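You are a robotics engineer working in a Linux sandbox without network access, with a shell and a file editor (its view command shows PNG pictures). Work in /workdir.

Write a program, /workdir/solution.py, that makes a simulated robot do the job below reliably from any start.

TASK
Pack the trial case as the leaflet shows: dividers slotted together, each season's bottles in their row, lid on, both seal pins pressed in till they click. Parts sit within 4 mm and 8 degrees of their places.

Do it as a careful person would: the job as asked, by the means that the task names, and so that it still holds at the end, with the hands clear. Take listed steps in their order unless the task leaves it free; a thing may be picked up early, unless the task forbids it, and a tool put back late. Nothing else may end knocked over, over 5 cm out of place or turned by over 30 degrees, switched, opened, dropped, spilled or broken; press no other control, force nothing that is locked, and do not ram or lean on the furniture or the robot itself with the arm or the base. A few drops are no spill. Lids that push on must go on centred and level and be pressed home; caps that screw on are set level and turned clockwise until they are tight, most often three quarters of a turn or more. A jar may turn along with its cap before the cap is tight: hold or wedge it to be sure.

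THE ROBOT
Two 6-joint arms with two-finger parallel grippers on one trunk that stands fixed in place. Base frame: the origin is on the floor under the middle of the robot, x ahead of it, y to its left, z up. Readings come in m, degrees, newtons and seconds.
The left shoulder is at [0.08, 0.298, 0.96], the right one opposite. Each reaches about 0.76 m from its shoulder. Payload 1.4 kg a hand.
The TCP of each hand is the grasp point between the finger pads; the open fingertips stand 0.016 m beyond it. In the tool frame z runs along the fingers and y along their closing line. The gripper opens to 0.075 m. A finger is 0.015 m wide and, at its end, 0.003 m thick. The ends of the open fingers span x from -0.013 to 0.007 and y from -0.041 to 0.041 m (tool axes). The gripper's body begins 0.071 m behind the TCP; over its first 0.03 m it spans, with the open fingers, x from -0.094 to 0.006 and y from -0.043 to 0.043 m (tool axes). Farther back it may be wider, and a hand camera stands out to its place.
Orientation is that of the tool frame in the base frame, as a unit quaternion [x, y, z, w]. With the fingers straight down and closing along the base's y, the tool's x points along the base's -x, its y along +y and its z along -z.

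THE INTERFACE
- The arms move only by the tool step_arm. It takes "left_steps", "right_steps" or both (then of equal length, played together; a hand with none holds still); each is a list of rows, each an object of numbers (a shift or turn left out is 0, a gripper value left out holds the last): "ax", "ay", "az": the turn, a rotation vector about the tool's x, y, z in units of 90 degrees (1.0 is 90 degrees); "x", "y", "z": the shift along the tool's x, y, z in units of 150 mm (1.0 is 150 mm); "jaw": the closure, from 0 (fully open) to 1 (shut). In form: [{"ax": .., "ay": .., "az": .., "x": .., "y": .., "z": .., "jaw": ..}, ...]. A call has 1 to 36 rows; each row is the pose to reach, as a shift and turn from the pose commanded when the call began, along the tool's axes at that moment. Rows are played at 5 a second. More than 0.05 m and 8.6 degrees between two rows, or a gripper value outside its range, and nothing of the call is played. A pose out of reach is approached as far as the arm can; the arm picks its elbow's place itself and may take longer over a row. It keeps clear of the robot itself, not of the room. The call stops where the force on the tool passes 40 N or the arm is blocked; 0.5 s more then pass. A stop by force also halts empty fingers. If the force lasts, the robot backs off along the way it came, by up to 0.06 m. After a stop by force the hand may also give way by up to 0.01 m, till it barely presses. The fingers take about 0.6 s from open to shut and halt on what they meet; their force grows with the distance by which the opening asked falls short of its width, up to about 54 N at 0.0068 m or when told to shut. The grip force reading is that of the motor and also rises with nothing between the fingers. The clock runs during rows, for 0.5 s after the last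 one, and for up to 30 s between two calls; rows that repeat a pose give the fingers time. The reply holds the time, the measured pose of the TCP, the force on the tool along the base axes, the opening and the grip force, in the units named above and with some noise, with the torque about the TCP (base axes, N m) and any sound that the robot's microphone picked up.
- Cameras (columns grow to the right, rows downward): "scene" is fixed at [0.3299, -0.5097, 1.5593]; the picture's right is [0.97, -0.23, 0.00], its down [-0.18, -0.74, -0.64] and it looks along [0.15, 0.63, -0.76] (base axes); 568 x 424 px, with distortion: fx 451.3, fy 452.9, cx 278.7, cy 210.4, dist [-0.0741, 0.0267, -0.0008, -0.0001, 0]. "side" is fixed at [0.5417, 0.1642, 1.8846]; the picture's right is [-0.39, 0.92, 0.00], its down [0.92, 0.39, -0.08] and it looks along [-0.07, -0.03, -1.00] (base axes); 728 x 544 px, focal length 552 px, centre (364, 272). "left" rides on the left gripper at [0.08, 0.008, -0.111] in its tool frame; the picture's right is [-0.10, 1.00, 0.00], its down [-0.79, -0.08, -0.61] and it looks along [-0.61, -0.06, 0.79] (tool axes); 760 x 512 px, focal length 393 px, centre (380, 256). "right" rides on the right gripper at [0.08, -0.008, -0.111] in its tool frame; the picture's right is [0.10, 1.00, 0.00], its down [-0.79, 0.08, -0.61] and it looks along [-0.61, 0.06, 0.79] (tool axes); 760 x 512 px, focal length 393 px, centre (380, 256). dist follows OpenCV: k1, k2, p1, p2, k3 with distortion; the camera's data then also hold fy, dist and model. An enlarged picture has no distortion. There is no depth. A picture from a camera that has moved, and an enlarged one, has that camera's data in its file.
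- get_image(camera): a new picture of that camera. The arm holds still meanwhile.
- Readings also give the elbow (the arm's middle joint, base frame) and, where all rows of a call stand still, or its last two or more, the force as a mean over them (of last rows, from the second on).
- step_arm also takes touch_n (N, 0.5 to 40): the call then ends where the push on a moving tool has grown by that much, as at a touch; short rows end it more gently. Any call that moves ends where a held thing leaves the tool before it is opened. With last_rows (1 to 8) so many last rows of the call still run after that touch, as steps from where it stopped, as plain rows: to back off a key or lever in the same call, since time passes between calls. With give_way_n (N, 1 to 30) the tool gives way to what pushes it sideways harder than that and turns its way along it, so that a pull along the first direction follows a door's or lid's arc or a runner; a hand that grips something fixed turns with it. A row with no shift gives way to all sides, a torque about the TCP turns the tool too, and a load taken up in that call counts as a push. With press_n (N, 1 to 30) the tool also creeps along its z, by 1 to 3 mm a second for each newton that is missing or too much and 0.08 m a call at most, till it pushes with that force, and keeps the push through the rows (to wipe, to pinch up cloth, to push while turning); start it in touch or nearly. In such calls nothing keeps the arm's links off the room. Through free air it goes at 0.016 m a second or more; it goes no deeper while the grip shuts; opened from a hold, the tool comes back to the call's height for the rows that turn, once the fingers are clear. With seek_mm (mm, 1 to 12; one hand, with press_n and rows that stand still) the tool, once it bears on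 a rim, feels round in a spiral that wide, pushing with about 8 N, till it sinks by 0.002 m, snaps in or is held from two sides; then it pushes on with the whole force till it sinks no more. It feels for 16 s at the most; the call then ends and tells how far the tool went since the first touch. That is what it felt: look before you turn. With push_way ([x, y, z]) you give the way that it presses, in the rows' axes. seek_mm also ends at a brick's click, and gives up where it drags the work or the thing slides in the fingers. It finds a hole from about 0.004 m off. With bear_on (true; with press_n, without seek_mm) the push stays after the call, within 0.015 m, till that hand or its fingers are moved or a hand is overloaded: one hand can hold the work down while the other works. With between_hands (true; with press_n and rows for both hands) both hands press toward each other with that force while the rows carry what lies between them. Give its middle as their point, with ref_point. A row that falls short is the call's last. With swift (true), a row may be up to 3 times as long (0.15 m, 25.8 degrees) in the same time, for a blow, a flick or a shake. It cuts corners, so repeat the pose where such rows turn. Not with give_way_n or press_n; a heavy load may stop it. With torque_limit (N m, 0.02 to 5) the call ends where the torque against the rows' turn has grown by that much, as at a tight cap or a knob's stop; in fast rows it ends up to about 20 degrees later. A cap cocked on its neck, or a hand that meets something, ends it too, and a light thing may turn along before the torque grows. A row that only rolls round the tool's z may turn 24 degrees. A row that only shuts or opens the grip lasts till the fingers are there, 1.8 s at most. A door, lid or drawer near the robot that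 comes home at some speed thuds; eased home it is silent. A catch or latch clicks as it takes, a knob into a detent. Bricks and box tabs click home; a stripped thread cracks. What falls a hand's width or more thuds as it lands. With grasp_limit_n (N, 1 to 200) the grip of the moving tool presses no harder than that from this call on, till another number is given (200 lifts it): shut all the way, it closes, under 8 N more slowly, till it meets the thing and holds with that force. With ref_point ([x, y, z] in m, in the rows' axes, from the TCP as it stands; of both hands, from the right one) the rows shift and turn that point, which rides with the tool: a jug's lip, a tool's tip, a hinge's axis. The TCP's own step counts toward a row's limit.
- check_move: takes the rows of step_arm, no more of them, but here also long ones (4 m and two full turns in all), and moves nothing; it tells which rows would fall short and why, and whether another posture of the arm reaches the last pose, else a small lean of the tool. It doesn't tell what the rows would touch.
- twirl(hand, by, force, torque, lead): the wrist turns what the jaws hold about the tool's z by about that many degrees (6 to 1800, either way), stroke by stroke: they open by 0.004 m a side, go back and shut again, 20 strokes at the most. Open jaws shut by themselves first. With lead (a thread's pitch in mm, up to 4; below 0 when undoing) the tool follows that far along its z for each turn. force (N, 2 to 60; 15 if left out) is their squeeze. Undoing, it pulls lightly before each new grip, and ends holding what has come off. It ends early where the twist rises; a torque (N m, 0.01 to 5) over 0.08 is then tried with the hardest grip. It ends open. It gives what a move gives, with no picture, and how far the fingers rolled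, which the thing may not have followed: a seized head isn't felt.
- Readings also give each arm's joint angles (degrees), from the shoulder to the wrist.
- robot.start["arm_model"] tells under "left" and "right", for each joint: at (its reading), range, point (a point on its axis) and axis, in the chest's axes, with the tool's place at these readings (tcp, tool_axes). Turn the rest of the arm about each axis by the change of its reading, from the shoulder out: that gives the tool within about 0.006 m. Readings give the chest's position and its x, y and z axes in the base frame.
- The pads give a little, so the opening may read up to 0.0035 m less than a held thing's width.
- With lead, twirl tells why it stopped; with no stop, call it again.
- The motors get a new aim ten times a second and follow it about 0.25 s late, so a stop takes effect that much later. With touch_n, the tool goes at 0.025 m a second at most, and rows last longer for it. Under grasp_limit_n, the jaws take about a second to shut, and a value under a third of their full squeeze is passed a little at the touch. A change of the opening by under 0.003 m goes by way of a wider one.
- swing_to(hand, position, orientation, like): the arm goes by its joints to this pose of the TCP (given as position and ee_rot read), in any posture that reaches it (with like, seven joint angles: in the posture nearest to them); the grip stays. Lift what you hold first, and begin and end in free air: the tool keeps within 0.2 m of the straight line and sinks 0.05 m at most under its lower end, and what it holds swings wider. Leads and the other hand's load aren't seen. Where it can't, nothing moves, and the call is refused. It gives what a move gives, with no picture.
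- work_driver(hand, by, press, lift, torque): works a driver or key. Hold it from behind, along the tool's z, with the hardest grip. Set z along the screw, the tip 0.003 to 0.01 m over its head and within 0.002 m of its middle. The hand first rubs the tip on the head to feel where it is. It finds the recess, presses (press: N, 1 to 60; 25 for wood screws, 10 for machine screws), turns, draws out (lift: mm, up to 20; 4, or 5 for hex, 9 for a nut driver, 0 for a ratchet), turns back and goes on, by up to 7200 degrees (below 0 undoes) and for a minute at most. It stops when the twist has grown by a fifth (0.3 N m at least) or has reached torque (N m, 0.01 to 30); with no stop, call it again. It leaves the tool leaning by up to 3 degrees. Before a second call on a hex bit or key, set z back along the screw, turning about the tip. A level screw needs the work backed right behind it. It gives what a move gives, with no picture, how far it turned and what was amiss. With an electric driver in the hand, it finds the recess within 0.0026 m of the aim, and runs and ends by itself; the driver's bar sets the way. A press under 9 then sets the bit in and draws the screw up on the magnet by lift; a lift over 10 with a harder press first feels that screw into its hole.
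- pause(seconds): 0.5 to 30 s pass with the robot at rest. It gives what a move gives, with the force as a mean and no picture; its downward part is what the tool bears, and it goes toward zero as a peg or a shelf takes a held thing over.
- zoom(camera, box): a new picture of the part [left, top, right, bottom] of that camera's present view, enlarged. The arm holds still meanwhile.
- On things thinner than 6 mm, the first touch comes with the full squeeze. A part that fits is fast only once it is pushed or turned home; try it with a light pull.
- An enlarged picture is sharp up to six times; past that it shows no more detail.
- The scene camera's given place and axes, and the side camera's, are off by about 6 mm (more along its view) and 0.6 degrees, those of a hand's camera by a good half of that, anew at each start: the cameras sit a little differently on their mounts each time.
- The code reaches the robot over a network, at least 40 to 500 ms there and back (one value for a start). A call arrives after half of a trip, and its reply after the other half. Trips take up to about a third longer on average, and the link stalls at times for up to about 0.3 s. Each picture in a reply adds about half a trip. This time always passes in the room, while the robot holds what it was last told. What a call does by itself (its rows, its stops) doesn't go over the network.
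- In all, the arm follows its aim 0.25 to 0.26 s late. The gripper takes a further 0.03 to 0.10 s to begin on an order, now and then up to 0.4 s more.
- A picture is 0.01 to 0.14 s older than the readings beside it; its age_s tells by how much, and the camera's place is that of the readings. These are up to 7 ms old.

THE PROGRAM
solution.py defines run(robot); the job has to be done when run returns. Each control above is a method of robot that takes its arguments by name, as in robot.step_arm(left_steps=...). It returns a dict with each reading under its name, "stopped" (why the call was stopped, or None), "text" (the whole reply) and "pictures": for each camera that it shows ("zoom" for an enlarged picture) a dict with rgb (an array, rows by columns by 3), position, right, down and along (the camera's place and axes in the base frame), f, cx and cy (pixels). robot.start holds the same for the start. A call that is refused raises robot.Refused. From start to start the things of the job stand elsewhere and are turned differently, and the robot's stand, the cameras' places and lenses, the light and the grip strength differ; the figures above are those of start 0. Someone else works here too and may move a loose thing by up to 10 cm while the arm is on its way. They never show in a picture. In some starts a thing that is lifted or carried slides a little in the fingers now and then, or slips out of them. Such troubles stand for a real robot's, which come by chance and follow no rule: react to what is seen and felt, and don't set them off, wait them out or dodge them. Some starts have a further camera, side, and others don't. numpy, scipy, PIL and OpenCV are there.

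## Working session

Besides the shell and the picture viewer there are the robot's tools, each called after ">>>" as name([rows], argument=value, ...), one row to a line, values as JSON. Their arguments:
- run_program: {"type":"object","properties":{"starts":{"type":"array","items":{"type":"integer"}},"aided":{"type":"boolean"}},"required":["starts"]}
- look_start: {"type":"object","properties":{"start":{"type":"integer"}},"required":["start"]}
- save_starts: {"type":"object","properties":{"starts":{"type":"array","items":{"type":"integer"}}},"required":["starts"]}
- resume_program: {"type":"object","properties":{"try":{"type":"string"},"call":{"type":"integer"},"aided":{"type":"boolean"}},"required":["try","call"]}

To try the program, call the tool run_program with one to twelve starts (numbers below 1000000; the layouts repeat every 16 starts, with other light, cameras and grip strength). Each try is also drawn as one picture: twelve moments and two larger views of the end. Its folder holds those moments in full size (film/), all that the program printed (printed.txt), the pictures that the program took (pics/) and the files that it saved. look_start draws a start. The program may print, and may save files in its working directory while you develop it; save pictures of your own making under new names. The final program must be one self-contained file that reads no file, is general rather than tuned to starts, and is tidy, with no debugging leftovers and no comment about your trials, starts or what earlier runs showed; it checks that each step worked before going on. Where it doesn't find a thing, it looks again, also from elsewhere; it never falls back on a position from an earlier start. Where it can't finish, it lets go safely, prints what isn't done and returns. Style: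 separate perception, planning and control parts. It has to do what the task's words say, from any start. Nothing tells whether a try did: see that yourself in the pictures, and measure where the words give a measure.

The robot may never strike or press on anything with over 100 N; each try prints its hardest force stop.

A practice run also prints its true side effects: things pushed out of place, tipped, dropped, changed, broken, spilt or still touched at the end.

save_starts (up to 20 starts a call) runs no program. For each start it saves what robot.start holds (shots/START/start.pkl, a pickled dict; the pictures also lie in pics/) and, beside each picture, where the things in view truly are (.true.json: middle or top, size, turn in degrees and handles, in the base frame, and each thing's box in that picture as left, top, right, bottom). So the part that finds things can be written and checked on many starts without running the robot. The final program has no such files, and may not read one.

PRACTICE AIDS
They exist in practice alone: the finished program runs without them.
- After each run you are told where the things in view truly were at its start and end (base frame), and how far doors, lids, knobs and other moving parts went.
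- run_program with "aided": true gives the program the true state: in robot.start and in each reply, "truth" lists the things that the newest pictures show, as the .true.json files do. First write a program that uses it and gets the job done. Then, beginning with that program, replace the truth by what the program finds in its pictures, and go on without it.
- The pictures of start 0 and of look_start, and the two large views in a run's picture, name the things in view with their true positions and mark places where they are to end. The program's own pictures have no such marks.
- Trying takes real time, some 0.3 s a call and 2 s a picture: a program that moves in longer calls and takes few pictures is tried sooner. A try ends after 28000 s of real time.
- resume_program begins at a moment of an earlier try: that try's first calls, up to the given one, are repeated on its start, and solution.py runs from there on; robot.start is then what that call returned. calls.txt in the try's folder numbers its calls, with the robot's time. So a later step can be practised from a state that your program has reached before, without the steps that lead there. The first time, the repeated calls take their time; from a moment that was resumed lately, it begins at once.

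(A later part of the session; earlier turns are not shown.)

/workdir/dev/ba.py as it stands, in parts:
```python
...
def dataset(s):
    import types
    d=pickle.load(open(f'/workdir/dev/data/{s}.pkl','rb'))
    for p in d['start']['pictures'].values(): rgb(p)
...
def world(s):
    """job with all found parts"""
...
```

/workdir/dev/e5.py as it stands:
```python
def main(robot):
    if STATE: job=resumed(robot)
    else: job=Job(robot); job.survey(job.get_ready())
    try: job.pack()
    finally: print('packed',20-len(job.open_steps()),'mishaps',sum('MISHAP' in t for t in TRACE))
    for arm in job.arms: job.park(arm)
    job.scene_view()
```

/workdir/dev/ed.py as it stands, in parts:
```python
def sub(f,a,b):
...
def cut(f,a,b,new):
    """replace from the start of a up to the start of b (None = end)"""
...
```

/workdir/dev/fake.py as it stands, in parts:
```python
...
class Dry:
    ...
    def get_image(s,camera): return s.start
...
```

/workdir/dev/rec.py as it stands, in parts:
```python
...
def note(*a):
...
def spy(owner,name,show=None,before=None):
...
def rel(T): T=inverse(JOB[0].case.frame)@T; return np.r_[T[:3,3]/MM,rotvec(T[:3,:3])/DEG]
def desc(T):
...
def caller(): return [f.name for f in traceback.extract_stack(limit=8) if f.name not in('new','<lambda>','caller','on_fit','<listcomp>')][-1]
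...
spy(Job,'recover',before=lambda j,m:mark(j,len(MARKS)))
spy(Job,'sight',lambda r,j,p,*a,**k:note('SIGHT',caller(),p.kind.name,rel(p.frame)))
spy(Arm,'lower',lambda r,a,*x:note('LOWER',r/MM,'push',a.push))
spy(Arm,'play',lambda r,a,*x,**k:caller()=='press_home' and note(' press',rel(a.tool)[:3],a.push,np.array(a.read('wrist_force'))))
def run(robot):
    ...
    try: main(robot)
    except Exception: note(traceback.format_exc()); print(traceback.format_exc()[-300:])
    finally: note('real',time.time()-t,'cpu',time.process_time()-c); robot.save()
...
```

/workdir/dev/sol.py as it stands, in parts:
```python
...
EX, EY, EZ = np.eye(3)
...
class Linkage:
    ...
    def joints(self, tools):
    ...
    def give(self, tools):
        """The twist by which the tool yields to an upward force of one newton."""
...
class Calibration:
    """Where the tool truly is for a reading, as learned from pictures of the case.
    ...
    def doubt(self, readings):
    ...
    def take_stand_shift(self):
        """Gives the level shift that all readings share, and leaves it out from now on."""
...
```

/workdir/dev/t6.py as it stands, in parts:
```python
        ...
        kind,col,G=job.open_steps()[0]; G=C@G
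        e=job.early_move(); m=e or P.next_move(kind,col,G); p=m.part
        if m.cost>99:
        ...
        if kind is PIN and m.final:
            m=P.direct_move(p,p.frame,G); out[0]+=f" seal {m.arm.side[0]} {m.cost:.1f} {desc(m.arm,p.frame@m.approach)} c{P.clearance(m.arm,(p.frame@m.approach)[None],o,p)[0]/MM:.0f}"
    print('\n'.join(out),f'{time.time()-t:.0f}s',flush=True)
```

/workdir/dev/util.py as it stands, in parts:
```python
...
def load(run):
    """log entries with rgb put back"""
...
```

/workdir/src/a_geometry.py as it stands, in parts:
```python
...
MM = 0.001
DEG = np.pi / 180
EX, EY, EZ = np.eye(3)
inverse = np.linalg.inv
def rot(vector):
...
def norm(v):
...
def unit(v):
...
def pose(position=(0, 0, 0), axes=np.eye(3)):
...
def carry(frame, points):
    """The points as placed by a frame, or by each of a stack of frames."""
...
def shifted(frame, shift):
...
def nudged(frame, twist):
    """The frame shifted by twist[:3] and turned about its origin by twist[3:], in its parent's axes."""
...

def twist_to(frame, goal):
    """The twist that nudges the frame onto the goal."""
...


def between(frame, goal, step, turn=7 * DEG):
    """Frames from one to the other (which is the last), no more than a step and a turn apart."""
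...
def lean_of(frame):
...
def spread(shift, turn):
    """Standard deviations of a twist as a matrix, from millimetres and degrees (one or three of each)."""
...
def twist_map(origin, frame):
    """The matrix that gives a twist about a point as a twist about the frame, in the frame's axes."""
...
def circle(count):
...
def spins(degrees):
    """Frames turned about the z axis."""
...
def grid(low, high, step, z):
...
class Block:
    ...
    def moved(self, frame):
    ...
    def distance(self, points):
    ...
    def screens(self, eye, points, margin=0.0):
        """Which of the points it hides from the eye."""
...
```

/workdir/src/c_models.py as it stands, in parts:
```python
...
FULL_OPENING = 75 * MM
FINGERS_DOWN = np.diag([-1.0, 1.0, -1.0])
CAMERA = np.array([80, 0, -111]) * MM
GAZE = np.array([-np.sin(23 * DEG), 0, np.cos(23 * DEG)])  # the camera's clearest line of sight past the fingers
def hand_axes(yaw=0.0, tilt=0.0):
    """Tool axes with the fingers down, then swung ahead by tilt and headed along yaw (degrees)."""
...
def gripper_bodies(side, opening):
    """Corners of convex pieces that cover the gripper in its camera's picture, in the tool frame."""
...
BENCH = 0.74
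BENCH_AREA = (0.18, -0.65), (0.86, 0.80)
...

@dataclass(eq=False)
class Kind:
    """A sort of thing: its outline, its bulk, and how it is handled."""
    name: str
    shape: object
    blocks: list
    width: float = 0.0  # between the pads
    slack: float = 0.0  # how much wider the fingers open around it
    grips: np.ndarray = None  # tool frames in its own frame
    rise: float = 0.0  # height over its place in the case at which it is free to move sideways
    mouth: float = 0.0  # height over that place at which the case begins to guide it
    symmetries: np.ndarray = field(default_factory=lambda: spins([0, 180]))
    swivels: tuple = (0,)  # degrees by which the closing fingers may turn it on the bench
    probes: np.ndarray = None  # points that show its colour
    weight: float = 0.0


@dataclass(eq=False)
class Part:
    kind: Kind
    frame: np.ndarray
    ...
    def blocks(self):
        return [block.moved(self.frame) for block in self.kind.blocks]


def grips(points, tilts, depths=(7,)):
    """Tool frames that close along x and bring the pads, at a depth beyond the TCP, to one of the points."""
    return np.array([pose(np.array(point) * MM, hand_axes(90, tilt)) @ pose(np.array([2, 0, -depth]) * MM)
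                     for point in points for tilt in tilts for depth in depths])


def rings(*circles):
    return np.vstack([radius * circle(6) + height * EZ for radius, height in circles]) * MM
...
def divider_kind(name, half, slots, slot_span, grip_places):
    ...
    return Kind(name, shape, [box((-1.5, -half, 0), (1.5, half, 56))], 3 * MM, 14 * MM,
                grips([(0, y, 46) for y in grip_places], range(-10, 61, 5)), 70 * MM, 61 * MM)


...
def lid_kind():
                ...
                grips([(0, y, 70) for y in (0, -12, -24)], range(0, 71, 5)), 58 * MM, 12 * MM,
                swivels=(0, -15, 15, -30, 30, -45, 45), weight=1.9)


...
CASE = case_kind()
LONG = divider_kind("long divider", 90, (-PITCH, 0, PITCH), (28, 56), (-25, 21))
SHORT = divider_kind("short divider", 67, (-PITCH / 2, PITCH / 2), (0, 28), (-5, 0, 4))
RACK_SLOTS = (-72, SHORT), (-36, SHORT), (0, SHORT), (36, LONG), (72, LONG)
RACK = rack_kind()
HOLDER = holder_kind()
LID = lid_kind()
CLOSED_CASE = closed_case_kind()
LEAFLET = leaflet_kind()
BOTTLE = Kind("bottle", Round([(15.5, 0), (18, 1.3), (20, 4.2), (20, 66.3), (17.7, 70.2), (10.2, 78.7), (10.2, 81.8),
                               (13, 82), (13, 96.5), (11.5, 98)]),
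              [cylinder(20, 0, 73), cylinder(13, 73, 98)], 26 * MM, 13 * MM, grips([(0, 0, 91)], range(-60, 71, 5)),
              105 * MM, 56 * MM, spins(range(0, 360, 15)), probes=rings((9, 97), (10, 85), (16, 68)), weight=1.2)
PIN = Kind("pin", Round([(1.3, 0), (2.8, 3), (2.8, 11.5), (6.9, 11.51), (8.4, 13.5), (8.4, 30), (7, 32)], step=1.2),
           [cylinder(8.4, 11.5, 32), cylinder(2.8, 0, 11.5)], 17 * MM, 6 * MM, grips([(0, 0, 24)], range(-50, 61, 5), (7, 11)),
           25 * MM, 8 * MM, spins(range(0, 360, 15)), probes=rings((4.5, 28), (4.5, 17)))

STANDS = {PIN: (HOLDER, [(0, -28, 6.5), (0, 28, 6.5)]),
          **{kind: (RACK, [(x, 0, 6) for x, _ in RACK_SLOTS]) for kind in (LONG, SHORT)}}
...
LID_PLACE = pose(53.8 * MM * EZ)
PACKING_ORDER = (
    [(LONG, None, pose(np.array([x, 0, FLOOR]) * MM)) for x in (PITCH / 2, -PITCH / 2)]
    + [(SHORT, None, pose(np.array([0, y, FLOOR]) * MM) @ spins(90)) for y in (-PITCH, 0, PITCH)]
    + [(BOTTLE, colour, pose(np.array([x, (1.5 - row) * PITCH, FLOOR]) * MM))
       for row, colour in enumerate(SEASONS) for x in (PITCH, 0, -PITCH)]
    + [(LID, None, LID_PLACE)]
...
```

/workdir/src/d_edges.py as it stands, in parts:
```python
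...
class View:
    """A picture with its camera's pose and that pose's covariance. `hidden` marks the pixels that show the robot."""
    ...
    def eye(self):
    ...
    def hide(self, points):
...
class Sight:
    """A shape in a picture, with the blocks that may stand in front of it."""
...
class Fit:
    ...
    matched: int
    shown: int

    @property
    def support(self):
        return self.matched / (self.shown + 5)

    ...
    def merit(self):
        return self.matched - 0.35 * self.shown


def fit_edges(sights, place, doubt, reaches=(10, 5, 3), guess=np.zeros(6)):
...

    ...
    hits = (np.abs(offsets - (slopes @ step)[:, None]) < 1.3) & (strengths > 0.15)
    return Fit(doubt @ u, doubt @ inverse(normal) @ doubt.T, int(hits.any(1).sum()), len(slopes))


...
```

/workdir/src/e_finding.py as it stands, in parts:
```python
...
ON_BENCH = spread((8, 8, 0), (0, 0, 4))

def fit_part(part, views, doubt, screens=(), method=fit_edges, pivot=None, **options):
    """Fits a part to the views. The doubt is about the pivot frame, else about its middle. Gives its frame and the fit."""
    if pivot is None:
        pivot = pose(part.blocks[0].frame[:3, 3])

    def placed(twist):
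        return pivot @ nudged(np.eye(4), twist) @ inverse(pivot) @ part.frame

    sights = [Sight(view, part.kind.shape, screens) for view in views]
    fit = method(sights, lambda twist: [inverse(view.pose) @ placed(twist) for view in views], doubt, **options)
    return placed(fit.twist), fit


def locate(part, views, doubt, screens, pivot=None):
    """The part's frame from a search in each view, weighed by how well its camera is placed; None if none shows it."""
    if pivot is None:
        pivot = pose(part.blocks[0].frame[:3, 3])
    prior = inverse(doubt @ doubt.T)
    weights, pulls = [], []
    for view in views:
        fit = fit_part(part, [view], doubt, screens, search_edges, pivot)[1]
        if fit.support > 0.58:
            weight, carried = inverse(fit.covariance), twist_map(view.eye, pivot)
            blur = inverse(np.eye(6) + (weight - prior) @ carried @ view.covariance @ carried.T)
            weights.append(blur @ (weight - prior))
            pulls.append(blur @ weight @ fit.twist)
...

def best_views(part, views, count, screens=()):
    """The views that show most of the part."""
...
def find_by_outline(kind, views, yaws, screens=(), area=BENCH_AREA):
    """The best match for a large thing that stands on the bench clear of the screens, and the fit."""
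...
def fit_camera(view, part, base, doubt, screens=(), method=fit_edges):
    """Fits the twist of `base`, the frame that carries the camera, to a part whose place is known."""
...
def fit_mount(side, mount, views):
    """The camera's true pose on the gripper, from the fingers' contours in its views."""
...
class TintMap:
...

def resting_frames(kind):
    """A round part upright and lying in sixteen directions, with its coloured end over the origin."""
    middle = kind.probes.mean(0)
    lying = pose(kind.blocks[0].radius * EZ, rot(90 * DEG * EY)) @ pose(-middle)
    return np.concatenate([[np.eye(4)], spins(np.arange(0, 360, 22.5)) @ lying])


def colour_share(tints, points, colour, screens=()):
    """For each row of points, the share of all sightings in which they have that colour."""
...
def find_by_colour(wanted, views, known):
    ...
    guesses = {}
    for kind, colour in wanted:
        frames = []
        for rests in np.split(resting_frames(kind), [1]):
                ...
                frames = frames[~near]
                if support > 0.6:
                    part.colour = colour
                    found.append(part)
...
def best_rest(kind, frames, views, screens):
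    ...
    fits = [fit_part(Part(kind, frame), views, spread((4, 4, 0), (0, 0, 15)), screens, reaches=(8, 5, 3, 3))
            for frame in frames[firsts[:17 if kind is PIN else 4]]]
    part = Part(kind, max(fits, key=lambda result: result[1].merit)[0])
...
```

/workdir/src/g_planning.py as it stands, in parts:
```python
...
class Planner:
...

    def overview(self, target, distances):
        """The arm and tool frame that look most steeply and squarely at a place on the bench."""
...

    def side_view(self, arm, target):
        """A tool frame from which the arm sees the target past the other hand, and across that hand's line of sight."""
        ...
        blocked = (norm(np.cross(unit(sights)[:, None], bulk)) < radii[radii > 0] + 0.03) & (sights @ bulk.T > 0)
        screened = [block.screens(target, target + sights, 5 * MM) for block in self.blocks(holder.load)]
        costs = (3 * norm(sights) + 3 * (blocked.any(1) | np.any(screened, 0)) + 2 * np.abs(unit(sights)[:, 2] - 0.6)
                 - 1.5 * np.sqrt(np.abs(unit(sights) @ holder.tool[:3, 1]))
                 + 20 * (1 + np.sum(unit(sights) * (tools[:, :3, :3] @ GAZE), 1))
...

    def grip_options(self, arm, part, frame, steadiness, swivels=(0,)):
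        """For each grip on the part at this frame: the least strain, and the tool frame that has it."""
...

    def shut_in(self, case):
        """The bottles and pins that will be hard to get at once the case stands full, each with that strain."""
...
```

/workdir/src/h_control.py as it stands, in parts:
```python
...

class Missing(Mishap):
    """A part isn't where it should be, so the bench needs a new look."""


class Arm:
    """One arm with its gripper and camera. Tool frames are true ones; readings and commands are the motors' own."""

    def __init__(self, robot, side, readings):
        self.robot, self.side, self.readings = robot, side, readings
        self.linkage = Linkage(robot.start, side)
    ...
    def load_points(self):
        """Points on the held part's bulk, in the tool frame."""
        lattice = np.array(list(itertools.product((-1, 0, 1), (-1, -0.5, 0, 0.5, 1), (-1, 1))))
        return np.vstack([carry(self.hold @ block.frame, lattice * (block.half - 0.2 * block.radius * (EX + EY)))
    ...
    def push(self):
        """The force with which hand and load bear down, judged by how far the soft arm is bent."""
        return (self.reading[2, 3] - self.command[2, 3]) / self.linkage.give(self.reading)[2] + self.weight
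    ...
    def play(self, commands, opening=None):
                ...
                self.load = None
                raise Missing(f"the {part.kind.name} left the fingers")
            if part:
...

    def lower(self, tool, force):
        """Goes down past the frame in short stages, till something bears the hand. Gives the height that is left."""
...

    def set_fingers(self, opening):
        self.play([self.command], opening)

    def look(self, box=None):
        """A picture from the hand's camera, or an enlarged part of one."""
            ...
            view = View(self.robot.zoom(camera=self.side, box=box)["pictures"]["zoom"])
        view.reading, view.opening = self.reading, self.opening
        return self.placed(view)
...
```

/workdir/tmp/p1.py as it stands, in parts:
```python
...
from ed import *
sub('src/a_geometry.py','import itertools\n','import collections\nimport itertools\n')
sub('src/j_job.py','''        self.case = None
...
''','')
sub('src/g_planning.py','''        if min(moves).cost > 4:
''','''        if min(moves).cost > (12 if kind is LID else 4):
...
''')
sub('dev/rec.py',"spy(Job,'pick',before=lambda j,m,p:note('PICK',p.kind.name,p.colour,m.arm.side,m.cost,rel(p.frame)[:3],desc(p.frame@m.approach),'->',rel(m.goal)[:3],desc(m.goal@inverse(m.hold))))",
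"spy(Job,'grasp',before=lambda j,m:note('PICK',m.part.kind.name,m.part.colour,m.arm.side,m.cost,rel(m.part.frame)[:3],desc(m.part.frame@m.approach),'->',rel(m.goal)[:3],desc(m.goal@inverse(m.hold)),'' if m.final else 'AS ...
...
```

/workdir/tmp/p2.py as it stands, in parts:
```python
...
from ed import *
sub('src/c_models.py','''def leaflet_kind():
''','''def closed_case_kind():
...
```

View /workdir/tmp/a.png

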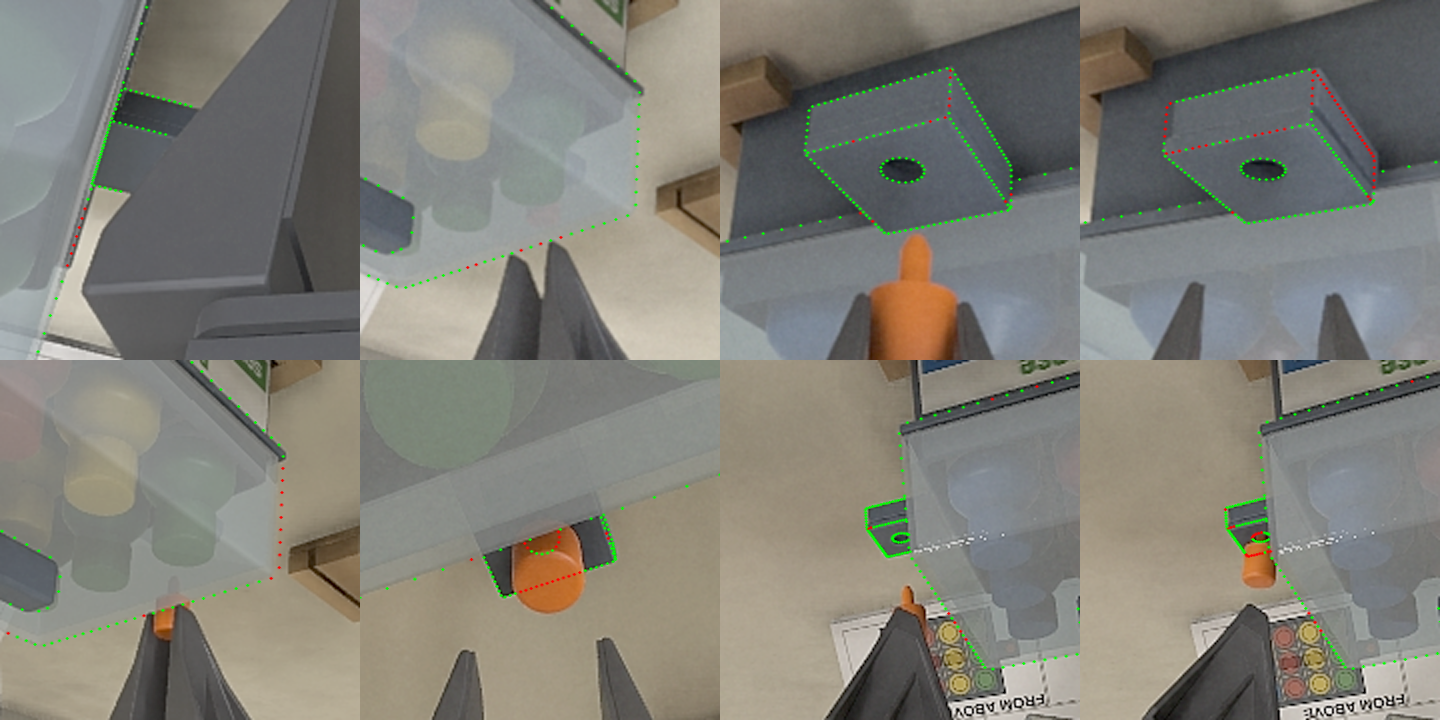

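```bash
cd /workdir && cat > tmp/p3.py <<'E'
import sys; sys.path.insert(0,'dev')
from ed import *
# ---- models
cut('src/c_models.py','@dataclass(eq=False)\nclass Kind:','@dataclass(eq=False)\nclass Part','''@dataclass(eq=False)
class Kind:
    """A sort of thing: its outline, its bulk, and how it is handled."""
    name: str
    shape: object
    blocks: list
    width: float = 0.0  # between the pads
    slack: float = 0.0  # how much wider the fingers open around it
    grips: np.ndarray = None  # tool frames in its own frame
    rise: float = 0.0  # height over its place in the case at which it is free to move sideways
    mouth: float = 0.0  # height over that place at which the case begins to guide it
    force: float = 4.0  # the push beyond which it counts as caught on its way in
    weight: float = 0.0
    symmetries: np.ndarray = field(default_factory=lambda: spins([0, 180]))
    swivels: tuple = (0,)  # degrees by which the closing fingers may turn it on the bench
    scatter: tuple = (6, 6, 3)  # millimetres by which it may stand off the place where it was found
    probes: np.ndarray = None  # points that show its colour


''')
sub('src/c_models.py','''        return [block.moved(self.frame) for block in self.kind.blocks]
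''','''        return [block.moved(self.frame) for block in self.kind.blocks]

    @property
    def middle(self):
        return self.blocks[0].frame[:3, 3]

    def rests_at(self, goal, tolerance=5 * MM):
        miss = self.middle - Part(self.kind, goal).middle
        return norm(miss * [1, 1, 1.2]) < tolerance and self.frame[:3, 2] @ goal[:3, 2] > np.cos(8 * DEG)
''')
sub('src/c_models.py',"range(-10, 61, 5)), 70 * MM, 61 * MM)","range(-10, 61, 5)), 70 * MM, 61 * MM, force=8,\n                scatter=(4, 1.5, 1.5))")
sub('src/c_models.py',"swivels=(0, -15, 15, -30, 30, -45, 45), weight=1.9)","weight=1.9, swivels=(0, -15, 15, -30, 30, -45, 45))")
sub('src/c_models.py',"""26 * MM, 13 * MM, grips([(0, 0, 91)], range(-60, 71, 5)),
              105 * MM, 56 * MM, spins(range(0, 360, 15)), probes=rings((9, 97), (10, 85), (16, 68)), weight=1.2)""",
"""26 * MM, 13 * MM,
              grips([(0, 0, 91)], [-90, *range(-60, 71, 5), 90]), 105 * MM, 56 * MM, force=5, weight=1.2,
              symmetries=spins(range(0, 360, 15)), probes=rings((9, 97), (10, 85), (16, 68)))""")
sub('src/c_models.py',"""17 * MM, 6 * MM, grips([(0, 0, 24)], range(-50, 61, 5), (7, 11)),
           25 * MM, 8 * MM, spins(range(0, 360, 15)), probes=rings((4.5, 28), (4.5, 17)))""",
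"""17 * MM, 6 * MM,
           grips([(0, 0, 24)], range(-180, 180, 5), (7, 11)), 22 * MM, 12 * MM, force=3,
           symmetries=spins(range(0, 360, 15)), probes=rings((4.5, 28), (4.5, 17)))""")
# ---- perception
sub('src/d_edges.py','''    shown: int

''','''    shown: int
    stretch: float = 0.0  # how unlikely the twist was beforehand

''')
sub('src/d_edges.py','return self.matched - 0.35 * self.shown','return self.matched - 0.35 * self.shown - self.stretch')
sub('src/d_edges.py','int(hits.any(1).sum()), len(slopes))','int(hits.any(1).sum()), len(slopes), u @ u / 2)')
cut('src/e_finding.py','def fit_part(','def best_views','''def fit_part(part, views, doubt, screens=(), method=fit_edges, pivot=None, **options):
    """Fits a part to the views. The doubt is about the pivot frame, else about its middle. Gives its frame and the fit."""
    if pivot is None:
        pivot = pose(part.middle)
    sights = [Sight(view, part.kind.shape, screens) for view in views]
    fit = method(sights, lambda twist: [inverse(view.pose) @ swung(part.frame, pivot, twist) for view in views],
                 doubt, **options)
    return swung(part.frame, pivot, fit.twist), fit


def locate(part, views, doubt, screens, pivot, least):
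    """The part's frame from a search in one view after the other; None if none gives it the least support."""
    seen, covariance = part, doubt @ doubt.T
    for view in views:
        carried = twist_map(view.eye, pivot)
        total = covariance + carried @ view.covariance @ carried.T + spread(0.5, 0.3) ** 2
        fit = fit_part(seen, [view], np.linalg.cholesky(total), screens, search_edges, pivot)[1]
        if fit.support > least:
            gain = covariance @ inverse(total)
            seen = Part(part.kind, swung(seen.frame, pivot, gain @ fit.twist))
            covariance = covariance - gain @ (total - fit.covariance) @ gain.T
    return None if seen is part else seen.frame


''')
sub('src/a_geometry.py','def twist_to(','''def swung(frame, pivot, twist):
    """The frame as it goes along with a pivot frame that is nudged in its own axes."""
    return pivot @ nudged(np.eye(4), twist) @ inverse(pivot) @ frame


def twist_to(''')
cut('src/e_finding.py','def resting_frames','def colour_share','''def resting_frames(kind):
    """A round part upright, on its head and lying in sixteen directions, with its coloured end over the origin."""
    on_head = pose(kind.shape.profile[-1, 1] * EZ, rot(180 * DEG * EY))
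    lying = pose(kind.blocks[0].radius * EZ, rot(90 * DEG * EY)) @ pose(-kind.probes.mean(0))
    return np.concatenate([[np.eye(4), on_head], spins(np.arange(0, 360, 22.5)) @ lying])


''')
sub('src/e_finding.py','''                if support > 0.6:
''','''                taken = [block.distance(part.middle) for other in known + found for block in other.blocks]
                if support > 0.6 and min(taken) > 0.4 * kind.blocks[0].radius:
''')
sub('src/e_finding.py','firsts[:17 if','firsts[:18 if')
# ---- planning
cut('src/g_planning.py','    def overview(','    def side_view','''    def screened(self, tools, target, *ignored):
        """From which of the tool frames something hides the target from the hand's camera."""
        eyes = carry(tools, [CAMERA])[:, 0]
        return np.any([block.screens(target, eyes, 3 * MM) for block in self.blocks(*ignored)
                       if block.distance(target) > 5 * MM], axis=0)

    def overview(self, target, distances, count=1):
        """Arms and tool frames that look at a place: the first steeply and squarely, the others from other sides."""
        options = []
        for arm in self.arms:
            tools = self.viewpoints(arm, target, distances)
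            tools = tools[tools[:, 2, 3] > BENCH + 0.16]
            costs = (lean_of(tools @ pose(axes=FINGERS_DOWN)) + 0.3 * np.abs(arm.linkage.joints(tools)[:, 5])
                     + norm(target - arm.linkage.foot) + 2 * self.screened(tools, target + 0.02 * EZ))
            options += zip(costs, itertools.repeat(arm), tools)
        chosen = []
        while options and len(chosen) < count:
            chosen.append(min(options, key=lambda option: option[0])[1:])
            options = [option for option in options if norm((option[2] - chosen[-1][1])[:3, :3] @ GAZE) > 0.55]
        return chosen

    def approach_view(self, move):
        """A tool frame from which the hand sees the part that it is to take: right over the grip if that will do."""
        arm, part = move.arm, move.part
        over = shifted(part.frame @ move.approach, 45 * MM * EZ)
        tools = np.concatenate([over[None], self.viewpoints(arm, part.middle, (0.2, 0.25))])
        target = carry(part.frame @ inverse(move.hold), 7 * MM * EZ) - 5 * MM * EZ
        costs = norm(arm.linkage.joints(tools) - arm.linkage.joints(over)) + 10 * self.screened(tools, target, part)
        return tools[np.argmin(costs)]

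''')
sub('src/g_planning.py','''        screened = [block.screens(target, target + sights, 5 * MM) for block in self.blocks(holder.load)]
        costs = (3 * norm(sights) + 3 * (blocked.any(1) | np.any(screened, 0)) + 2 * np.abs(unit(sights)[:, 2] - 0.6)
                 - 1.5''','''        costs = (3 * norm(sights) + 3 * (blocked.any(1) | self.screened(tools, target, holder.load))
                 + 2 * np.abs(unit(sights)[:, 2] - 0.6) - 1.5''')
cut('src/g_planning.py','    def grip_options(','    def shut_in','''    def grip_options(self, part, frames, steadiness, swivels=(0,)):
        """For each frame of the part, and each grip of each arm: the least strain, and the tool frame that has it."""
        options = []
        for frame, arm in itertools.product(frames, self.arms):
            tools = frame @ part.kind.symmetries @ part.kind.grips[:, None]
            tools = np.concatenate([nudged(tools, np.r_[0, 0, 0, swivel * DEG * EZ]) for swivel in swivels], 1)
            costs = self.strain(arm, part, tools, steadiness) + np.repeat(np.abs(swivels) / 40, len(part.kind.symmetries))
            options.append((costs.min(1), tools[np.arange(len(tools)), costs.argmin(1)]))
        costs, tools = zip(*options)
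        return np.reshape(costs, (len(frames), -1)), np.reshape(tools, (len(frames), -1, 4, 4))

    def first_move(self, part, goal, rests=(), direct=True):
        """The first of up to three moves that take the part to the goal by way of the rests, with the cost of all."""
        pick_costs, picks = self.grip_options(part, [part.frame, *rests], 1, part.kind.swivels)
        place_costs, places = self.grip_options(part, [goal, *rests], 3)
        legs = (pick_costs[:, None] + place_costs).min(-1)
        legs[:, 1:] = 0.6 * legs[:, 1:] + 1
        onward = (legs[1:] + np.r_[0, legs[1:, 0]]).min(1)
        totals = legs[0] + np.r_[0 if direct else np.inf, onward]
        stop = np.argmin(totals)
        best = np.argmin(pick_costs[0] + place_costs[stop])
        side, grip = divmod(best, len(part.kind.grips))
        hold = inverse(part.kind.grips[grip])
        return Move(totals[stop], part, self.arms[side], inverse(part.frame) @ picks[0, best], hold,
                    places[stop, best] @ hold, stop == 0)

    def free_spots(self, part, count):
        """Frames on the bench with room for the part, where both arms reach best."""
        spots = grid(*BENCH_AREA, 20 * MM, BENCH)
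        spots = spots[self.ground.find_simplex(spots[:, :2]) >= 0]
        room = np.min([block.distance(spots + 10 * MM * EZ) for block in self.blocks(part)], axis=0)
        room -= max(norm(block.frame[:2, 3]) + block.half[:2].max() for block in part.kind.blocks)
        reach = np.array([norm((spots - arm.linkage.foot)[:, :2]) for arm in self.arms])
        worth = np.where(room > 25 * MM, 2 * np.minimum(room, 0.07) - reach.max(0) - reach.min(0), -np.inf)
        frames = []
        while np.isfinite(worth.max()) and len(frames) < count:
            frames.append(pose(spots[np.argmax(worth)]))
            worth[norm(spots - frames[-1][:3, 3]) < 0.07] = -np.inf
        return frames

    def resting_places(self, part):
        """Frames at which the part may stand for a while: in its stand, or on the bench."""
        if part.kind not in STANDS:
            return self.free_spots(part, 8)
        stand, places = STANDS[part.kind]
        frames = next(other for other in self.parts if other.kind is stand).frame @ pose(np.array(places) * MM)
        taken = np.array([other.frame[:3, 3] for other in self.parts if other.kind is not stand and other is not part])
        return [frame for frame in frames if norm(taken - frame[:3, 3]).min() > 20 * MM]

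    def next_move(self, parts, goal):
        """The easiest move that brings one of the parts to the goal, or nearer to it."""
        kind = parts[0].kind
        move = min(self.first_move(part, goal) for part in parts)
        if move.cost > (12 if kind is LID else 4):
            move = min(self.first_move(part, goal, self.resting_places(part)) for part in parts)
        if move.cost > 9 and kind.probes is not None:
            lying = [spot @ frame for spot in self.free_spots(move.part, 2) for frame in resting_frames(kind)[2::2]]
            move = self.first_move(move.part, goal, self.resting_places(move.part) + lying)
        return move

    def way_out(self, arm):
        """A move that frees the hand of its load at a resting place."""
        part = arm.load
        goals = np.concatenate([rest @ part.kind.symmetries for rest in self.resting_places(part)])
        costs = self.strain(arm, part, goals @ inverse(arm.hold), 1)
        return Move(costs.min(), part, arm, hold=arm.hold, goal=goals[costs.argmin()], final=False)

    def pick_strain(self, part):
        return self.grip_options(part, [part.frame], 1)[0].min()

''')
# ---- control
cut('src/h_control.py','class Missing','class Arm','''class Missing(Mishap):
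    """A part isn't where it should be, and has to be looked for."""

    def __init__(self, part, what):
        super().__init__(f"the {part.kind.name} {what}")
        self.part = part


''')
cut('src/h_control.py','        """The force with which hand','    def aim','''        """The force with which hand and load bear down."""
        return self.read("wrist_force")[2] + self.weight

''')
sub('src/h_control.py','raise Missing(f"the {part.kind.name} left the fingers")','raise Missing(part, "left the fingers")')
cut('src/h_control.py','    def lower(','    def set_fingers','''    def relax(self):
        """Takes the strain out of the arm where it is."""
        self.play(between(self.command, self.bearing(self.reading, self.weight), 15 * MM))

    def lower(self, tool, force, stage):
        """Goes down past the frame in stages, till something bears the hand. Gives the height that is left."""
        for _ in range(14):
            left = self.tool[2, 3] - tool[2, 3]
            self.head_for(pose(tool[:3, 3] + max(left - stage, -4 * MM) * EZ, self.tool[:3, :3]), 5 * MM)
            left = self.tool[2, 3] - tool[2, 3]
            if left < -MM or self.push > min(force, 1.8 + 0.8 * max(left, 0) / MM):
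                break
        return left

    def insert(self, tool, asides, force):
        """Lowers the load into its seat; where it catches, backs off and tries a little aside. Tells if it went in."""
        kind = self.load.kind
        height = kind.mouth
        for aside in asides:
            self.settle(shifted(tool, aside + (height + 4 * MM) * EZ))
            height = self.lower(shifted(tool, aside), force, min(14 * MM, 0.4 * kind.mouth))
            if height < 4.5 * MM:
                return True
            if height < kind.mouth - 15 * MM:
                tool = pose(tool[:3, 3], self.tool[:3, :3])
            self.rise(4 * MM)
        return False

    def press_home(self):
        """Bears straight down on the load, harder and harder till it clicks."""
        seat = self.reading
        for _ in range(10):
            drift = twist_to(self.reading, seat) * [1, 1, 0, 1, 1, 1]
            self.play([nudged(self.command, 0.7 * drift - 3.5 * self.linkage.give(seat))])
            if self.load.clicked or self.push > 28 or seat[2, 3] - self.reading[2, 3] > 9 * MM:
                break

''')
cut('src/h_control.py','    def look(self, box','        view.reading','''    def look(self):
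        view = View(self.robot.get_image(camera=self.side)["pictures"][self.side])
''')
E
python3 tmp/p3.py && cat > src/j_job.py <<'E'
# ======================================================================================
# The job
# ======================================================================================


class Job:
    ASIDES = np.zeros((2, 3)), 1.5 * MM * circle(4), 2.5 * MM * circle(3), -2.5 * MM * circle(3)

    def __init__(self, robot):
        self.robot = robot
        readings = dict(robot.start)
        self.arms = [Arm(robot, side, readings) for side in ("left", "right")]
        self.parts = []
        self.planner = Planner(self.arms, self.parts)
        self.case = None
        self.shut_in = {}
        self.last_seen = None  # the part that went astray last
        self.scene_pose = View(robot.start["pictures"]["scene"]).pose

    def first(self, kind):
        return next(part for part in self.parts if part.kind is kind)

    def open_steps(self):
        return PACKING_ORDER[sum(part.packed for part in self.parts):]

    def wanted(self):
        """How many parts of each kind and colour are yet to be found."""
        return (collections.Counter(step[:2] for step in PACKING_ORDER)
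                - collections.Counter((part.kind, part.colour) for part in self.parts))

    # ---- Getting about

    def travel(self, arm, goal, opening=None):
        """Takes the hand to the goal over all things, after parking the other hand if that is in the way."""
        if np.allclose(arm.tool, goal):
            return
        other, way = self.planner.other(arm), self.planner.route(arm, goal)
        if not other.load and self.planner.apart(arm, np.array(way + [shifted(goal, -0.08 * EZ)]), other.tool).min() < 0.05:
            other.follow(self.planner.route(other, self.planner.parking(other)))
            way = self.planner.route(arm, goal)
        arm.follow(way, opening)

    def park(self, *arms):
        for arm in arms:
            goal = self.planner.parking(arm)
            if norm(arm.tool[:3, 3] - goal[:3, 3]) > 0.05:
                self.travel(arm, goal)

    # ---- Looking

    def scene_view(self):
        self.park(*self.arms)
        view = View(self.robot.get_image(camera="scene")["pictures"]["scene"])
        view.pose = self.scene_pose
        return view

    def learn(self, arm, view, method=fit_edges):
        """Improves the arm's calibration if the view shows the case well."""
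        tool = view.pose @ inverse(arm.mount)
        lids = [part for part in self.parts if part.kind is LID and part.packed]
        fit = fit_camera(view, Part(CLOSED_CASE if lids else CASE, self.case.frame), tool,
                         arm.calibration.doubt(view.reading), self.planner.blocks(self.case, *lids), method)
        if fit.matched < 60 or fit.support < 0.62:
            return False
        arm.calibration.learn(view.reading, fit.twist, fit.covariance)
        arm.set_camera(view, nudged(tool, fit.twist), fit.covariance)
        return True

    def look(self, arm):
        """A picture from the hand's camera, with the other hand masked out, and placed by the case if that shows."""
        view, other = arm.look(), self.planner.other(arm)
        for body in gripper_bodies(other.side, other.opening):
            view.hide(carry(other.tool, body))
        for middle, radius in zip(*self.planner.balls(other, other.tool, other.opening)):
            if radius:
                view.hide(middle + radius * circle(8) @ view.pose[:3, :3].T)
        self.learn(arm, view)
        return view

    def look_at(self, places, distances, count=1):
        """So many views of each place, by the hands that get there best."""
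        stations = [station for place in places for station in self.planner.overview(place, distances, count)]
        views = []
        for arm, tool in sorted(stations, key=lambda station: station[0].side):
            self.park(self.planner.other(arm))
            self.travel(arm, tool, 6 * MM)
            views.append(self.look(arm))
        return views

    def look_around(self, xs=(-0.12, 0.12), ys=(-0.52, -0.26, 0, 0.3), count=1):
        """Views that cover the bench about the case."""
        return self.look_at(carry(self.case.frame, [(x, y, 0) for y in ys for x in xs]), (0.38,), count)

    def sight(self, part, arms, doubt, pivot=None, least=0.62):
        """Measures the part's frame with the cameras of these arms. Tells whether they show it."""
        views = [self.look(arm) for arm in arms]
        for width in (1, 2.5):
            frame = locate(part, views, width * doubt, self.planner.blocks(part),
                           pose(part.middle) if pivot is None else pivot, least)
            if frame is not None:
                part.frame = frame
                return True
        return False

    # ---- Finding everything

    def find_case(self):
        views = View(self.robot.start["pictures"]["scene"]), self.scene_view()
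        matches = {view: find_by_outline(CASE, [view], range(-20, 21, 5)) for view in views}
        view = max(views, key=lambda view: matches[view][1].merit)
        self.case = matches[view][0]
        behind = carry(self.case.frame, [(0.12, -0.3, 0), (0.35, 0.2, 0)])
        self.parts[:] = self.case, find_by_outline(LEAFLET, [view], range(-21, 22, 3), area=behind)[0]

    def calibrate(self, arm):
        """Learns the camera's mount and the arm's errors from a round of pictures of the case."""
        views = []
        for tool, opening in zip(self.planner.calibration_poses(arm, self.case, 7), itertools.cycle((75, 6, 40))):
            self.travel(arm, tool, opening * MM)
            views.append(arm.look())
        arm.mount, fit = fit_mount(arm.side, arm.mount, views[:5])
        for first in range(len(views)):
            arm.calibration = Calibration(arm.linkage, 20)
            waiting = views[first:] + views[:first]
            for view in waiting * 2:
                if view in waiting and self.learn(arm, arm.placed(view), search_edges):
                    waiting.remove(view)
            if len(waiting) < 3:
                return views
        raise Mishap(f"the {arm.side} hand's camera doesn't find the case")

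    def get_ready(self):
        self.find_case()
        views = []
        for arm in self.arms:
            views += [(arm, view) for view in self.calibrate(arm)]
            if arm is self.arms[0]:
                shift = arm.calibration.take_stand_shift()
                for part in self.parts:
                    part.frame = shifted(part.frame, -shift)
                self.scene_pose = shifted(self.scene_pose, -shift)
            self.park(arm)
        return [arm.placed(view) for arm, view in views]

    def survey(self, earlier):
        views, scene = self.look_around(), self.scene_view()
        fit = fit_camera(scene, self.case, scene.pose, spread(7, 0.6), method=search_edges)
        scene.pose = self.scene_pose = nudged(scene.pose, fit.twist)
        leaflet = self.first(LEAFLET)
        leaflet.frame, _ = fit_part(leaflet, best_views(leaflet, views + [scene], 4), ON_BENCH, method=search_edges)
        front = carry(self.case.frame, [(-0.2, -0.05, 0), (-0.1, 0.05, 0)])
        for kind, area in ((RACK, BENCH_AREA), (HOLDER, front)):
            part, fit = find_by_outline(kind, views + [scene], range(-10, 11, 5), self.planner.blocks(), area)
            self.parts.append(part)
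        self.parts += [Part(kind, self.first(RACK).frame @ pose((x * MM, 0, 6 * MM))) for x, kind in RACK_SLOTS]
        self.find_lid(views + [scene])
        self.parts += find_by_colour(self.wanted(), earlier + views, self.parts)
        if self.wanted():
            self.search()
        self.planner.ground = Delaunay([part.frame[:2, 3] for part in self.parts])
        self.shut_in = self.planner.shut_in(self.case)

    def find_lid(self, views):
        lid, fit = find_by_outline(LID, views, range(0, 180, 7), self.planner.blocks())
        if fit.support > 0.45:
            self.parts.append(lid)

    def search(self):
        """Looks for the wanted parts: where one was last seen, then all over the bench, then from still more sides."""
        lost, views = self.last_seen, []
        places = [np.r_[lost.middle[:2], BENCH]] if lost else []
        for more in (lambda: self.look_at(places, (0.32, 0.38), 3), self.look_around,
                     lambda: self.look_around((-0.16, 0.08), (-0.6, -0.39, -0.14, 0.15, 0.42), 2)):
            views += more()
            if views and self.wanted()[LID, None]:
                self.find_lid(views + [self.scene_view()])
            if views:
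                self.parts += find_by_colour(self.wanted(), views, self.parts)
            if not self.wanted():
                break
        self.last_seen = None

    # ---- Moving a part

    def grasp(self, move):
        arm, part, kind = move.arm, move.part, move.part.kind
        self.travel(arm, self.planner.approach_view(move), kind.width + kind.slack)
        if not self.sight(part, [arm], spread(kind.scatter, (0.5, 0.5, 3 + 5 * lean_of(part.frame)))):
            raise Missing(part, "isn't where it was")
        tool = part.frame @ move.approach
        if norm(twist_to(arm.tool, tool) * [1, 1, 0, 0.1, 0.1, 0.1]) > 25 * MM:
            self.travel(arm, shifted(tool, 45 * MM * EZ))
        arm.settle(shifted(tool, 24 * MM * EZ), 2 * MM)
        arm.settle(tool)
        arm.set_fingers(0)
        if not max(kind.width - 4 * MM, MM) < arm.opening < kind.width + 2 * MM:
            arm.set_fingers(kind.width + kind.slack)
            raise Missing(part, "isn't between the fingers")
        arm.load, arm.hold = part, move.hold

    def release(self, arm):
        arm.relax()
        kind, arm.load = arm.load.kind, None
        arm.set_fingers(kind.width + min(kind.slack, 14 * MM))
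        arm.rise(40 * MM)

    def measure_hold(self, arm, viewers):
        """Measures how the load sits in the fingers. Tells whether it shows."""
        shows = self.sight(arm.load, viewers, spread((4, 1.5, 4), (1.5, 5, 1.5)), arm.tool)
        arm.hold = inverse(arm.tool) @ arm.load.frame
        return shows

    def place(self, move):
        """Sets the load down at the goal while the other hand watches from the side, and looks where it has got to."""
        arm, other, part, kind = move.arm, self.planner.other(move.arm), move.part, move.part.kind
        viewers = [arm, other] if kind is PIN else [other, arm]

        def tool(height):
            return shifted(move.goal, height * EZ) @ inverse(arm.hold)

        self.travel(arm, tool(kind.rise + 5 * MM))
        self.travel(other, self.planner.side_view(other, part.frame[:3, 3]), FULL_OPENING)
        for attempt, asides in enumerate(self.ASIDES):
            if not self.measure_hold(arm, viewers):
                raise Mishap(f"the {kind.name} doesn't show in the fingers")
            arm.settle(tool(kind.rise), 2 * MM)
            seated = arm.insert(tool(0), asides, kind.force * (1 + 0.25 * attempt))
            if seated and kind is PIN:
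                arm.relax()
                seated = self.measure_hold(arm, viewers) and part.rests_at(shifted(move.goal, 2 * MM * EZ))
            if seated:
                self.release(arm)
                if not self.sight(part, viewers, spread(2, 1.5)):
                    raise Missing(part, "isn't where it was set down")
                return
            arm.follow(between(arm.tool, tool(kind.rise + 5 * MM), 10 * MM))
        raise Mishap(f"the {kind.name} doesn't go in")

    def seal(self, pin, goal):
        """Takes the pin that stands in its hole in the steadiest grip, and presses it in."""
        move = self.planner.first_move(pin, goal)
        self.grasp(move)
        move.arm.press_home()
        self.release(move.arm)
        if not pin.clicked:
            raise Mishap("the pin didn't click")
        self.sight(pin, [move.arm], spread(2, 1.5))

    def early_move(self):
        """A move that fetches a part from behind the case while that is still easy, if there is one."""
        for part, later in self.shut_in.items():
            if part in self.parts and self.planner.pick_strain(part) < later - 1:
                place = next(place for _, colour, place in self.open_steps() if colour == part.colour)
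                move = self.planner.first_move(part, self.case.frame @ place, self.planner.resting_places(part), False)
                if np.isfinite(move.cost):
                    return move
        return None

    def advance(self):
        """Makes the next move of the packing order."""
        kind, colour, place = self.open_steps()[0]
        goal = self.case.frame @ place
        if self.last_seen or self.wanted()[kind, colour]:
            self.search()
        parts = [part for part in self.parts if part.kind is kind and part.colour == colour and not part.packed]
        if not parts:
            raise Mishap(f"no {kind.name} is to be found")
        parts = [part for part in parts if norm((part.middle - goal[:3, 3])[:2]) < 30 * MM] or parts
        part = parts[0]
        if not part.rests_at(goal, 7 * MM if kind is PIN else 4 * MM):
            move = self.early_move() or self.planner.next_move(parts, goal)
            if not np.isfinite(move.cost):
                raise Missing(move.part, "is out of reach")
            part = move.part
            self.grasp(move)
            self.shut_in.pop(part, None)
            move.arm.rise(30 * MM)
            self.place(move)
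            if not move.final:
                return
        if kind is PIN and not part.clicked:
            self.seal(part, goal)
        if not (part.clicked and kind is PIN or part.rests_at(goal)):
            raise Mishap(f"the {kind.name} isn't seated")
        part.packed = True

    def recover(self, mishap):
        """Frees the hands, and forgets the place of a part that has gone astray."""
        if isinstance(mishap, Missing):
            self.parts.remove(mishap.part)
            self.last_seen = mishap.part
        for arm in self.arms:
            if arm.load:
                self.place(self.planner.way_out(arm))

    def pack(self):
        """Works through the packing order, and tries again after mishaps till too many come in one step."""
        failures, mishap = collections.Counter(), None
        while self.open_steps():
            try:
                if mishap:
                    self.recover(mishap)
                mishap = None
                self.advance()
            except Mishap as trouble:
                mishap = trouble
                failures[len(self.open_steps())] += 1
                if max(failures.values()) > 4:
                    raise
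E
python3 - <<'E'
import sys; sys.path.insert(0,'/workdir/dev')
from ed import *
sub('src/e_finding.py','''    for kind, colour in wanted:
        frames = []''','''    for kind, colour in (key for key in wanted if key[1]):
        frames = []''')
sub('dev/t6.py','P.next_move(kind,col,G)','P.next_move([p for p in job.parts if p.kind is kind and p.colour==col and not p.packed],G)')
sub('dev/t6.py','P.direct_move(p,p.frame,G)','P.first_move(p,G)')
sub('dev/rec.py',"print(traceback.format_exc()[-300:])","print(traceback.format_exc().splitlines()[-1][-90:])")
sub('dev/rec.py',"note('SIGHT',caller(),p.kind.name,rel(p.frame))","note('SIGHT',caller(),p.kind.name,rel(p.frame) if r else 'NO')")
E
dev/build.sh dev/rec.py dev/e5.py; cd dev; export OMP_NUM_THREADS=1; (python3 t6.py 0 5 1 > ../tmp/o0 2>&1 & python3 t6.py 0 9 30 31 > ../tmp/o1 2>&1; wait); cat ../tmp/o0 ../tmp/o1 | sed -E 's/ +/ /g'
```

```text
== 5 seal l 2.5 h90 t0 e1.0 c8 seal r 4.1 h45 t40 e1.5 c4
EARLY bottl blue [171 -39 0] left 3.6 pick h-15 t60 e1.1 c27 place h-0 t60 e1.2 c19 [-73 159 0]
lid None [207 345 0] left 4.9 pick h29 t60 e0.7 c26 place h-90 t60 e1.0 c11 
pin orange [ -51 -357 8] right 8.3 pick h25 t-0 e1.5 c6 place h-45 t-0 e2.1 c6 [-119 -237 8]
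pin orange [-119 -237 8] right 5.7 pick h135 t-40 e2.0 c5 place h30 t50 e2.3 c4 57s
== 1 seal l 1.9 h76 t0 e2.1 c8 seal l 1.8 h-74 t0 e1.8 c8 17s
== 9 seal l 2.4 h89 t-0 e1.2 c8 seal r 4.0 h59 t35 e1.0 c5
EARLY bottl green [142 4 0] left 2.6 pick h-15 t50 e1.4 c36 place h-0 t50 e1.7 c36 [-65 164 0]
lid None [234 371 0] left 5.4 pick h12 t65 e0.6 c22 place h-91 t65 e1.1 c11 
pin orange [-146 146 8] left 8.6 pick h-88 t5 e2.2 c6 place h-45 t5 e1.1 c6 [-158 -161 8]
pin orange [-158 -161 8] right 5.9 pick h-45 t-40 e0.8 c5 place h29 t50 e2.4 c4 60s
== 30 seal l 2.6 h105 t-0 e1.0 c8 seal r 4.4 h45 t40 e1.1 c4
bottl green [ -53 -557 0] right 1.3 pick h-15 t20 e2.7 c50 place h30 t20 e1.8 c35 [-103 -207 0]
FAIL lid [220 364 0] [0. 0. 1.] inf 16s
== 31 seal l 2.8 h105 t0 e0.9 c8 seal r 4.0 h60 t35 e1.0 c5
bottl green [ -3 -334 0] right 2.1 pick h15 t25 e2.1 c50 place h30 t25 e2.7 c50 [-129 -319 0]
bottl yellow [-174 -532 0] right 2.8 pick h-15 t15 e2.2 c50 place h15 t15 e2.7 c50 [-129 -319 0]
bottl yellow [ 178 -138 0] right 4.5 pick h30 t70 e0.6 c32 place h60 t70 e1.4 c23 [-128 141 0]
bottl red [167 15 0] left 4.1 pick h-45 t65 e0.9 c11 place h-45 t65 e1.6 c46 [-148 -139 0]
lid None [238 362 0] left 7.6 pick h11 t65 e0.2 c25 place h-90 t65 e0.8 c11 32s
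```

```bash
cd /workdir && python3 - <<'E'
import sys; sys.path.insert(0,'/workdir/dev')
from ed import *
sub('src/h_control.py','''    def set_fingers(''','''    def slide(self, shift, force):
        """Draws the fingertips along while they bear down with a force."""
        way = [self.reading] * 3 + between(self.reading, shifted(self.reading, shift), 6 * MM)
        self.play(self.bearing(np.array(way), force))
        self.relax()

    def set_fingers(''')
sub('src/g_planning.py','''    def way_out(''','''    def drag(self, lid):
        """The arm, the tool frame with its shut fingertips on the lid, and the shift that draws the lid nearer."""
        arm = min(self.arms, key=lambda arm: norm(lid.middle - arm.linkage.foot))
        spots = carry(lid.frame, [(x * MM, y * MM, 55.5 * MM) for x in (-55, 55) for y in (-75, 0, 75)])
        axes = np.array([hand_axes(yaw, tilt) for yaw in range(-90, 91, 10) for tilt in range(0, 71, 5)])
        tools = (pose(spots[:, None], axes) @ pose(-FINGERTIP)).reshape(-1, 4, 4)
        shifts = np.vstack([length * circle(24) for length in (0, 0.03, 0.06, 0.09)])
        room = self.gap(carry(lid.frame, lid.kind.bulk) + shifts[:, None] + 10 * MM * EZ, 0.0, lid)
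        distance = norm(lid.middle + shifts - arm.linkage.foot) + (room < 11 * MM)
        return arm, tools[self.strain(arm, lid, tools, 3).argmin()], shifts[distance.argmin()]

    def way_out(''')
sub('src/c_models.py','''CAMERA = np''','''FINGERTIP = np.array([-6, 0, 15]) * MM
CAMERA = np''')
sub('src/c_models.py','''    probes: np.ndarray = None  # points that show its colour
''','''    probes: np.ndarray = None  # points that show its colour

    @property
    def bulk(self):
        """Points on its blocks."""
        lattice = np.array(list(itertools.product((-1, 0, 1), (-1, -0.5, 0, 0.5, 1), (-1, 1))))
        return np.vstack([carry(block.frame, lattice * (block.half - 0.2 * block.radius * (EX + EY)))
                          for block in self.blocks])
''')
cut('src/h_control.py','        lattice = np','    @property\n    def weight','''        return carry(self.hold, self.load.kind.bulk)

''')
sub('src/j_job.py','''    def early_move(''','''    def draw_near(self, lid):
        """Slides the lid toward the robot with the fingertips on its top, and finds it again."""
        arm, tool, shift = self.planner.drag(lid)
        self.travel(arm, shifted(tool, 20 * MM * EZ), 4 * MM)
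        arm.lower(shifted(tool, -8 * MM * EZ), 2.5, 8 * MM)
        arm.slide(shift, 6)
        arm.rise(40 * MM)
        self.forget(lid)

    def forget(self, part):
        self.parts.remove(part)
        self.last_seen = part

    def early_move(''')
sub('src/j_job.py','''            if not np.isfinite(move.cost):
                raise Missing(move.part''','''            if kind is LID and move.cost > 7:
                return self.draw_near(part)
            if not np.isfinite(move.cost):
                raise Missing(move.part''')
sub('src/j_job.py','''            self.parts.remove(mishap.part)
            self.last_seen = mishap.part
''','''            self.forget(mishap.part)
''')
sub('src/g_planning.py','if move.cost > (12 if kind is LID else 4):','if move.cost > 4 and kind is not LID:')
sub('dev/rec.py',"spy(Arm,'lower',","spy(Arm,'slide',lambda r,a,*x:note('SLID',x[0]/MM,rel(a.tool)[:3]),lambda a,*x:note('SLIDE',desc(a.tool),rel(a.tool)[:3]))\nspy(Arm,'lower',")
E
dev/build.sh dev/rec.py dev/e5.py; cd dev; export OMP_NUM_THREADS=1; python3 - <<'E'
from t6 import *
print(hand_axes(0,60)@np.array([6,0,15]),hand_axes(0,60)@np.array([-6,0,15]))
for s in (0,30,31):
    job,_=world(s); job.parts[:]=[p for p in job.parts if p.kind not in (LONG,SHORT,BOTTLE)]; lid=job.first(LID)
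    a,T,d=job.planner.drag(lid); print(a.side,desc(a,T),carry(inverse(lid.frame),T[:3,3]),d); lid.frame=shifted(lid.frame,d); print(job.planner.first_move(lid,job.case.frame@LID_PLACE).cost)
E
```

```text
[  9.9904   0.     -12.6962] [15.9904  0.     -2.3038]
left h10 t40 e1.1 [-0.0692 -0.075   0.0631] [-0.045  -0.0779  0.    ]
5.410075889958399
left h20 t55 e0.5 [-0.0707  0.0757  0.0592] [-0.0869 -0.0233  0.    ]
inf
left h10 t50 e0.8 [-0.0588  0.0899  0.0605] [-0.09  0.    0.  ]
3.473334363830517
```

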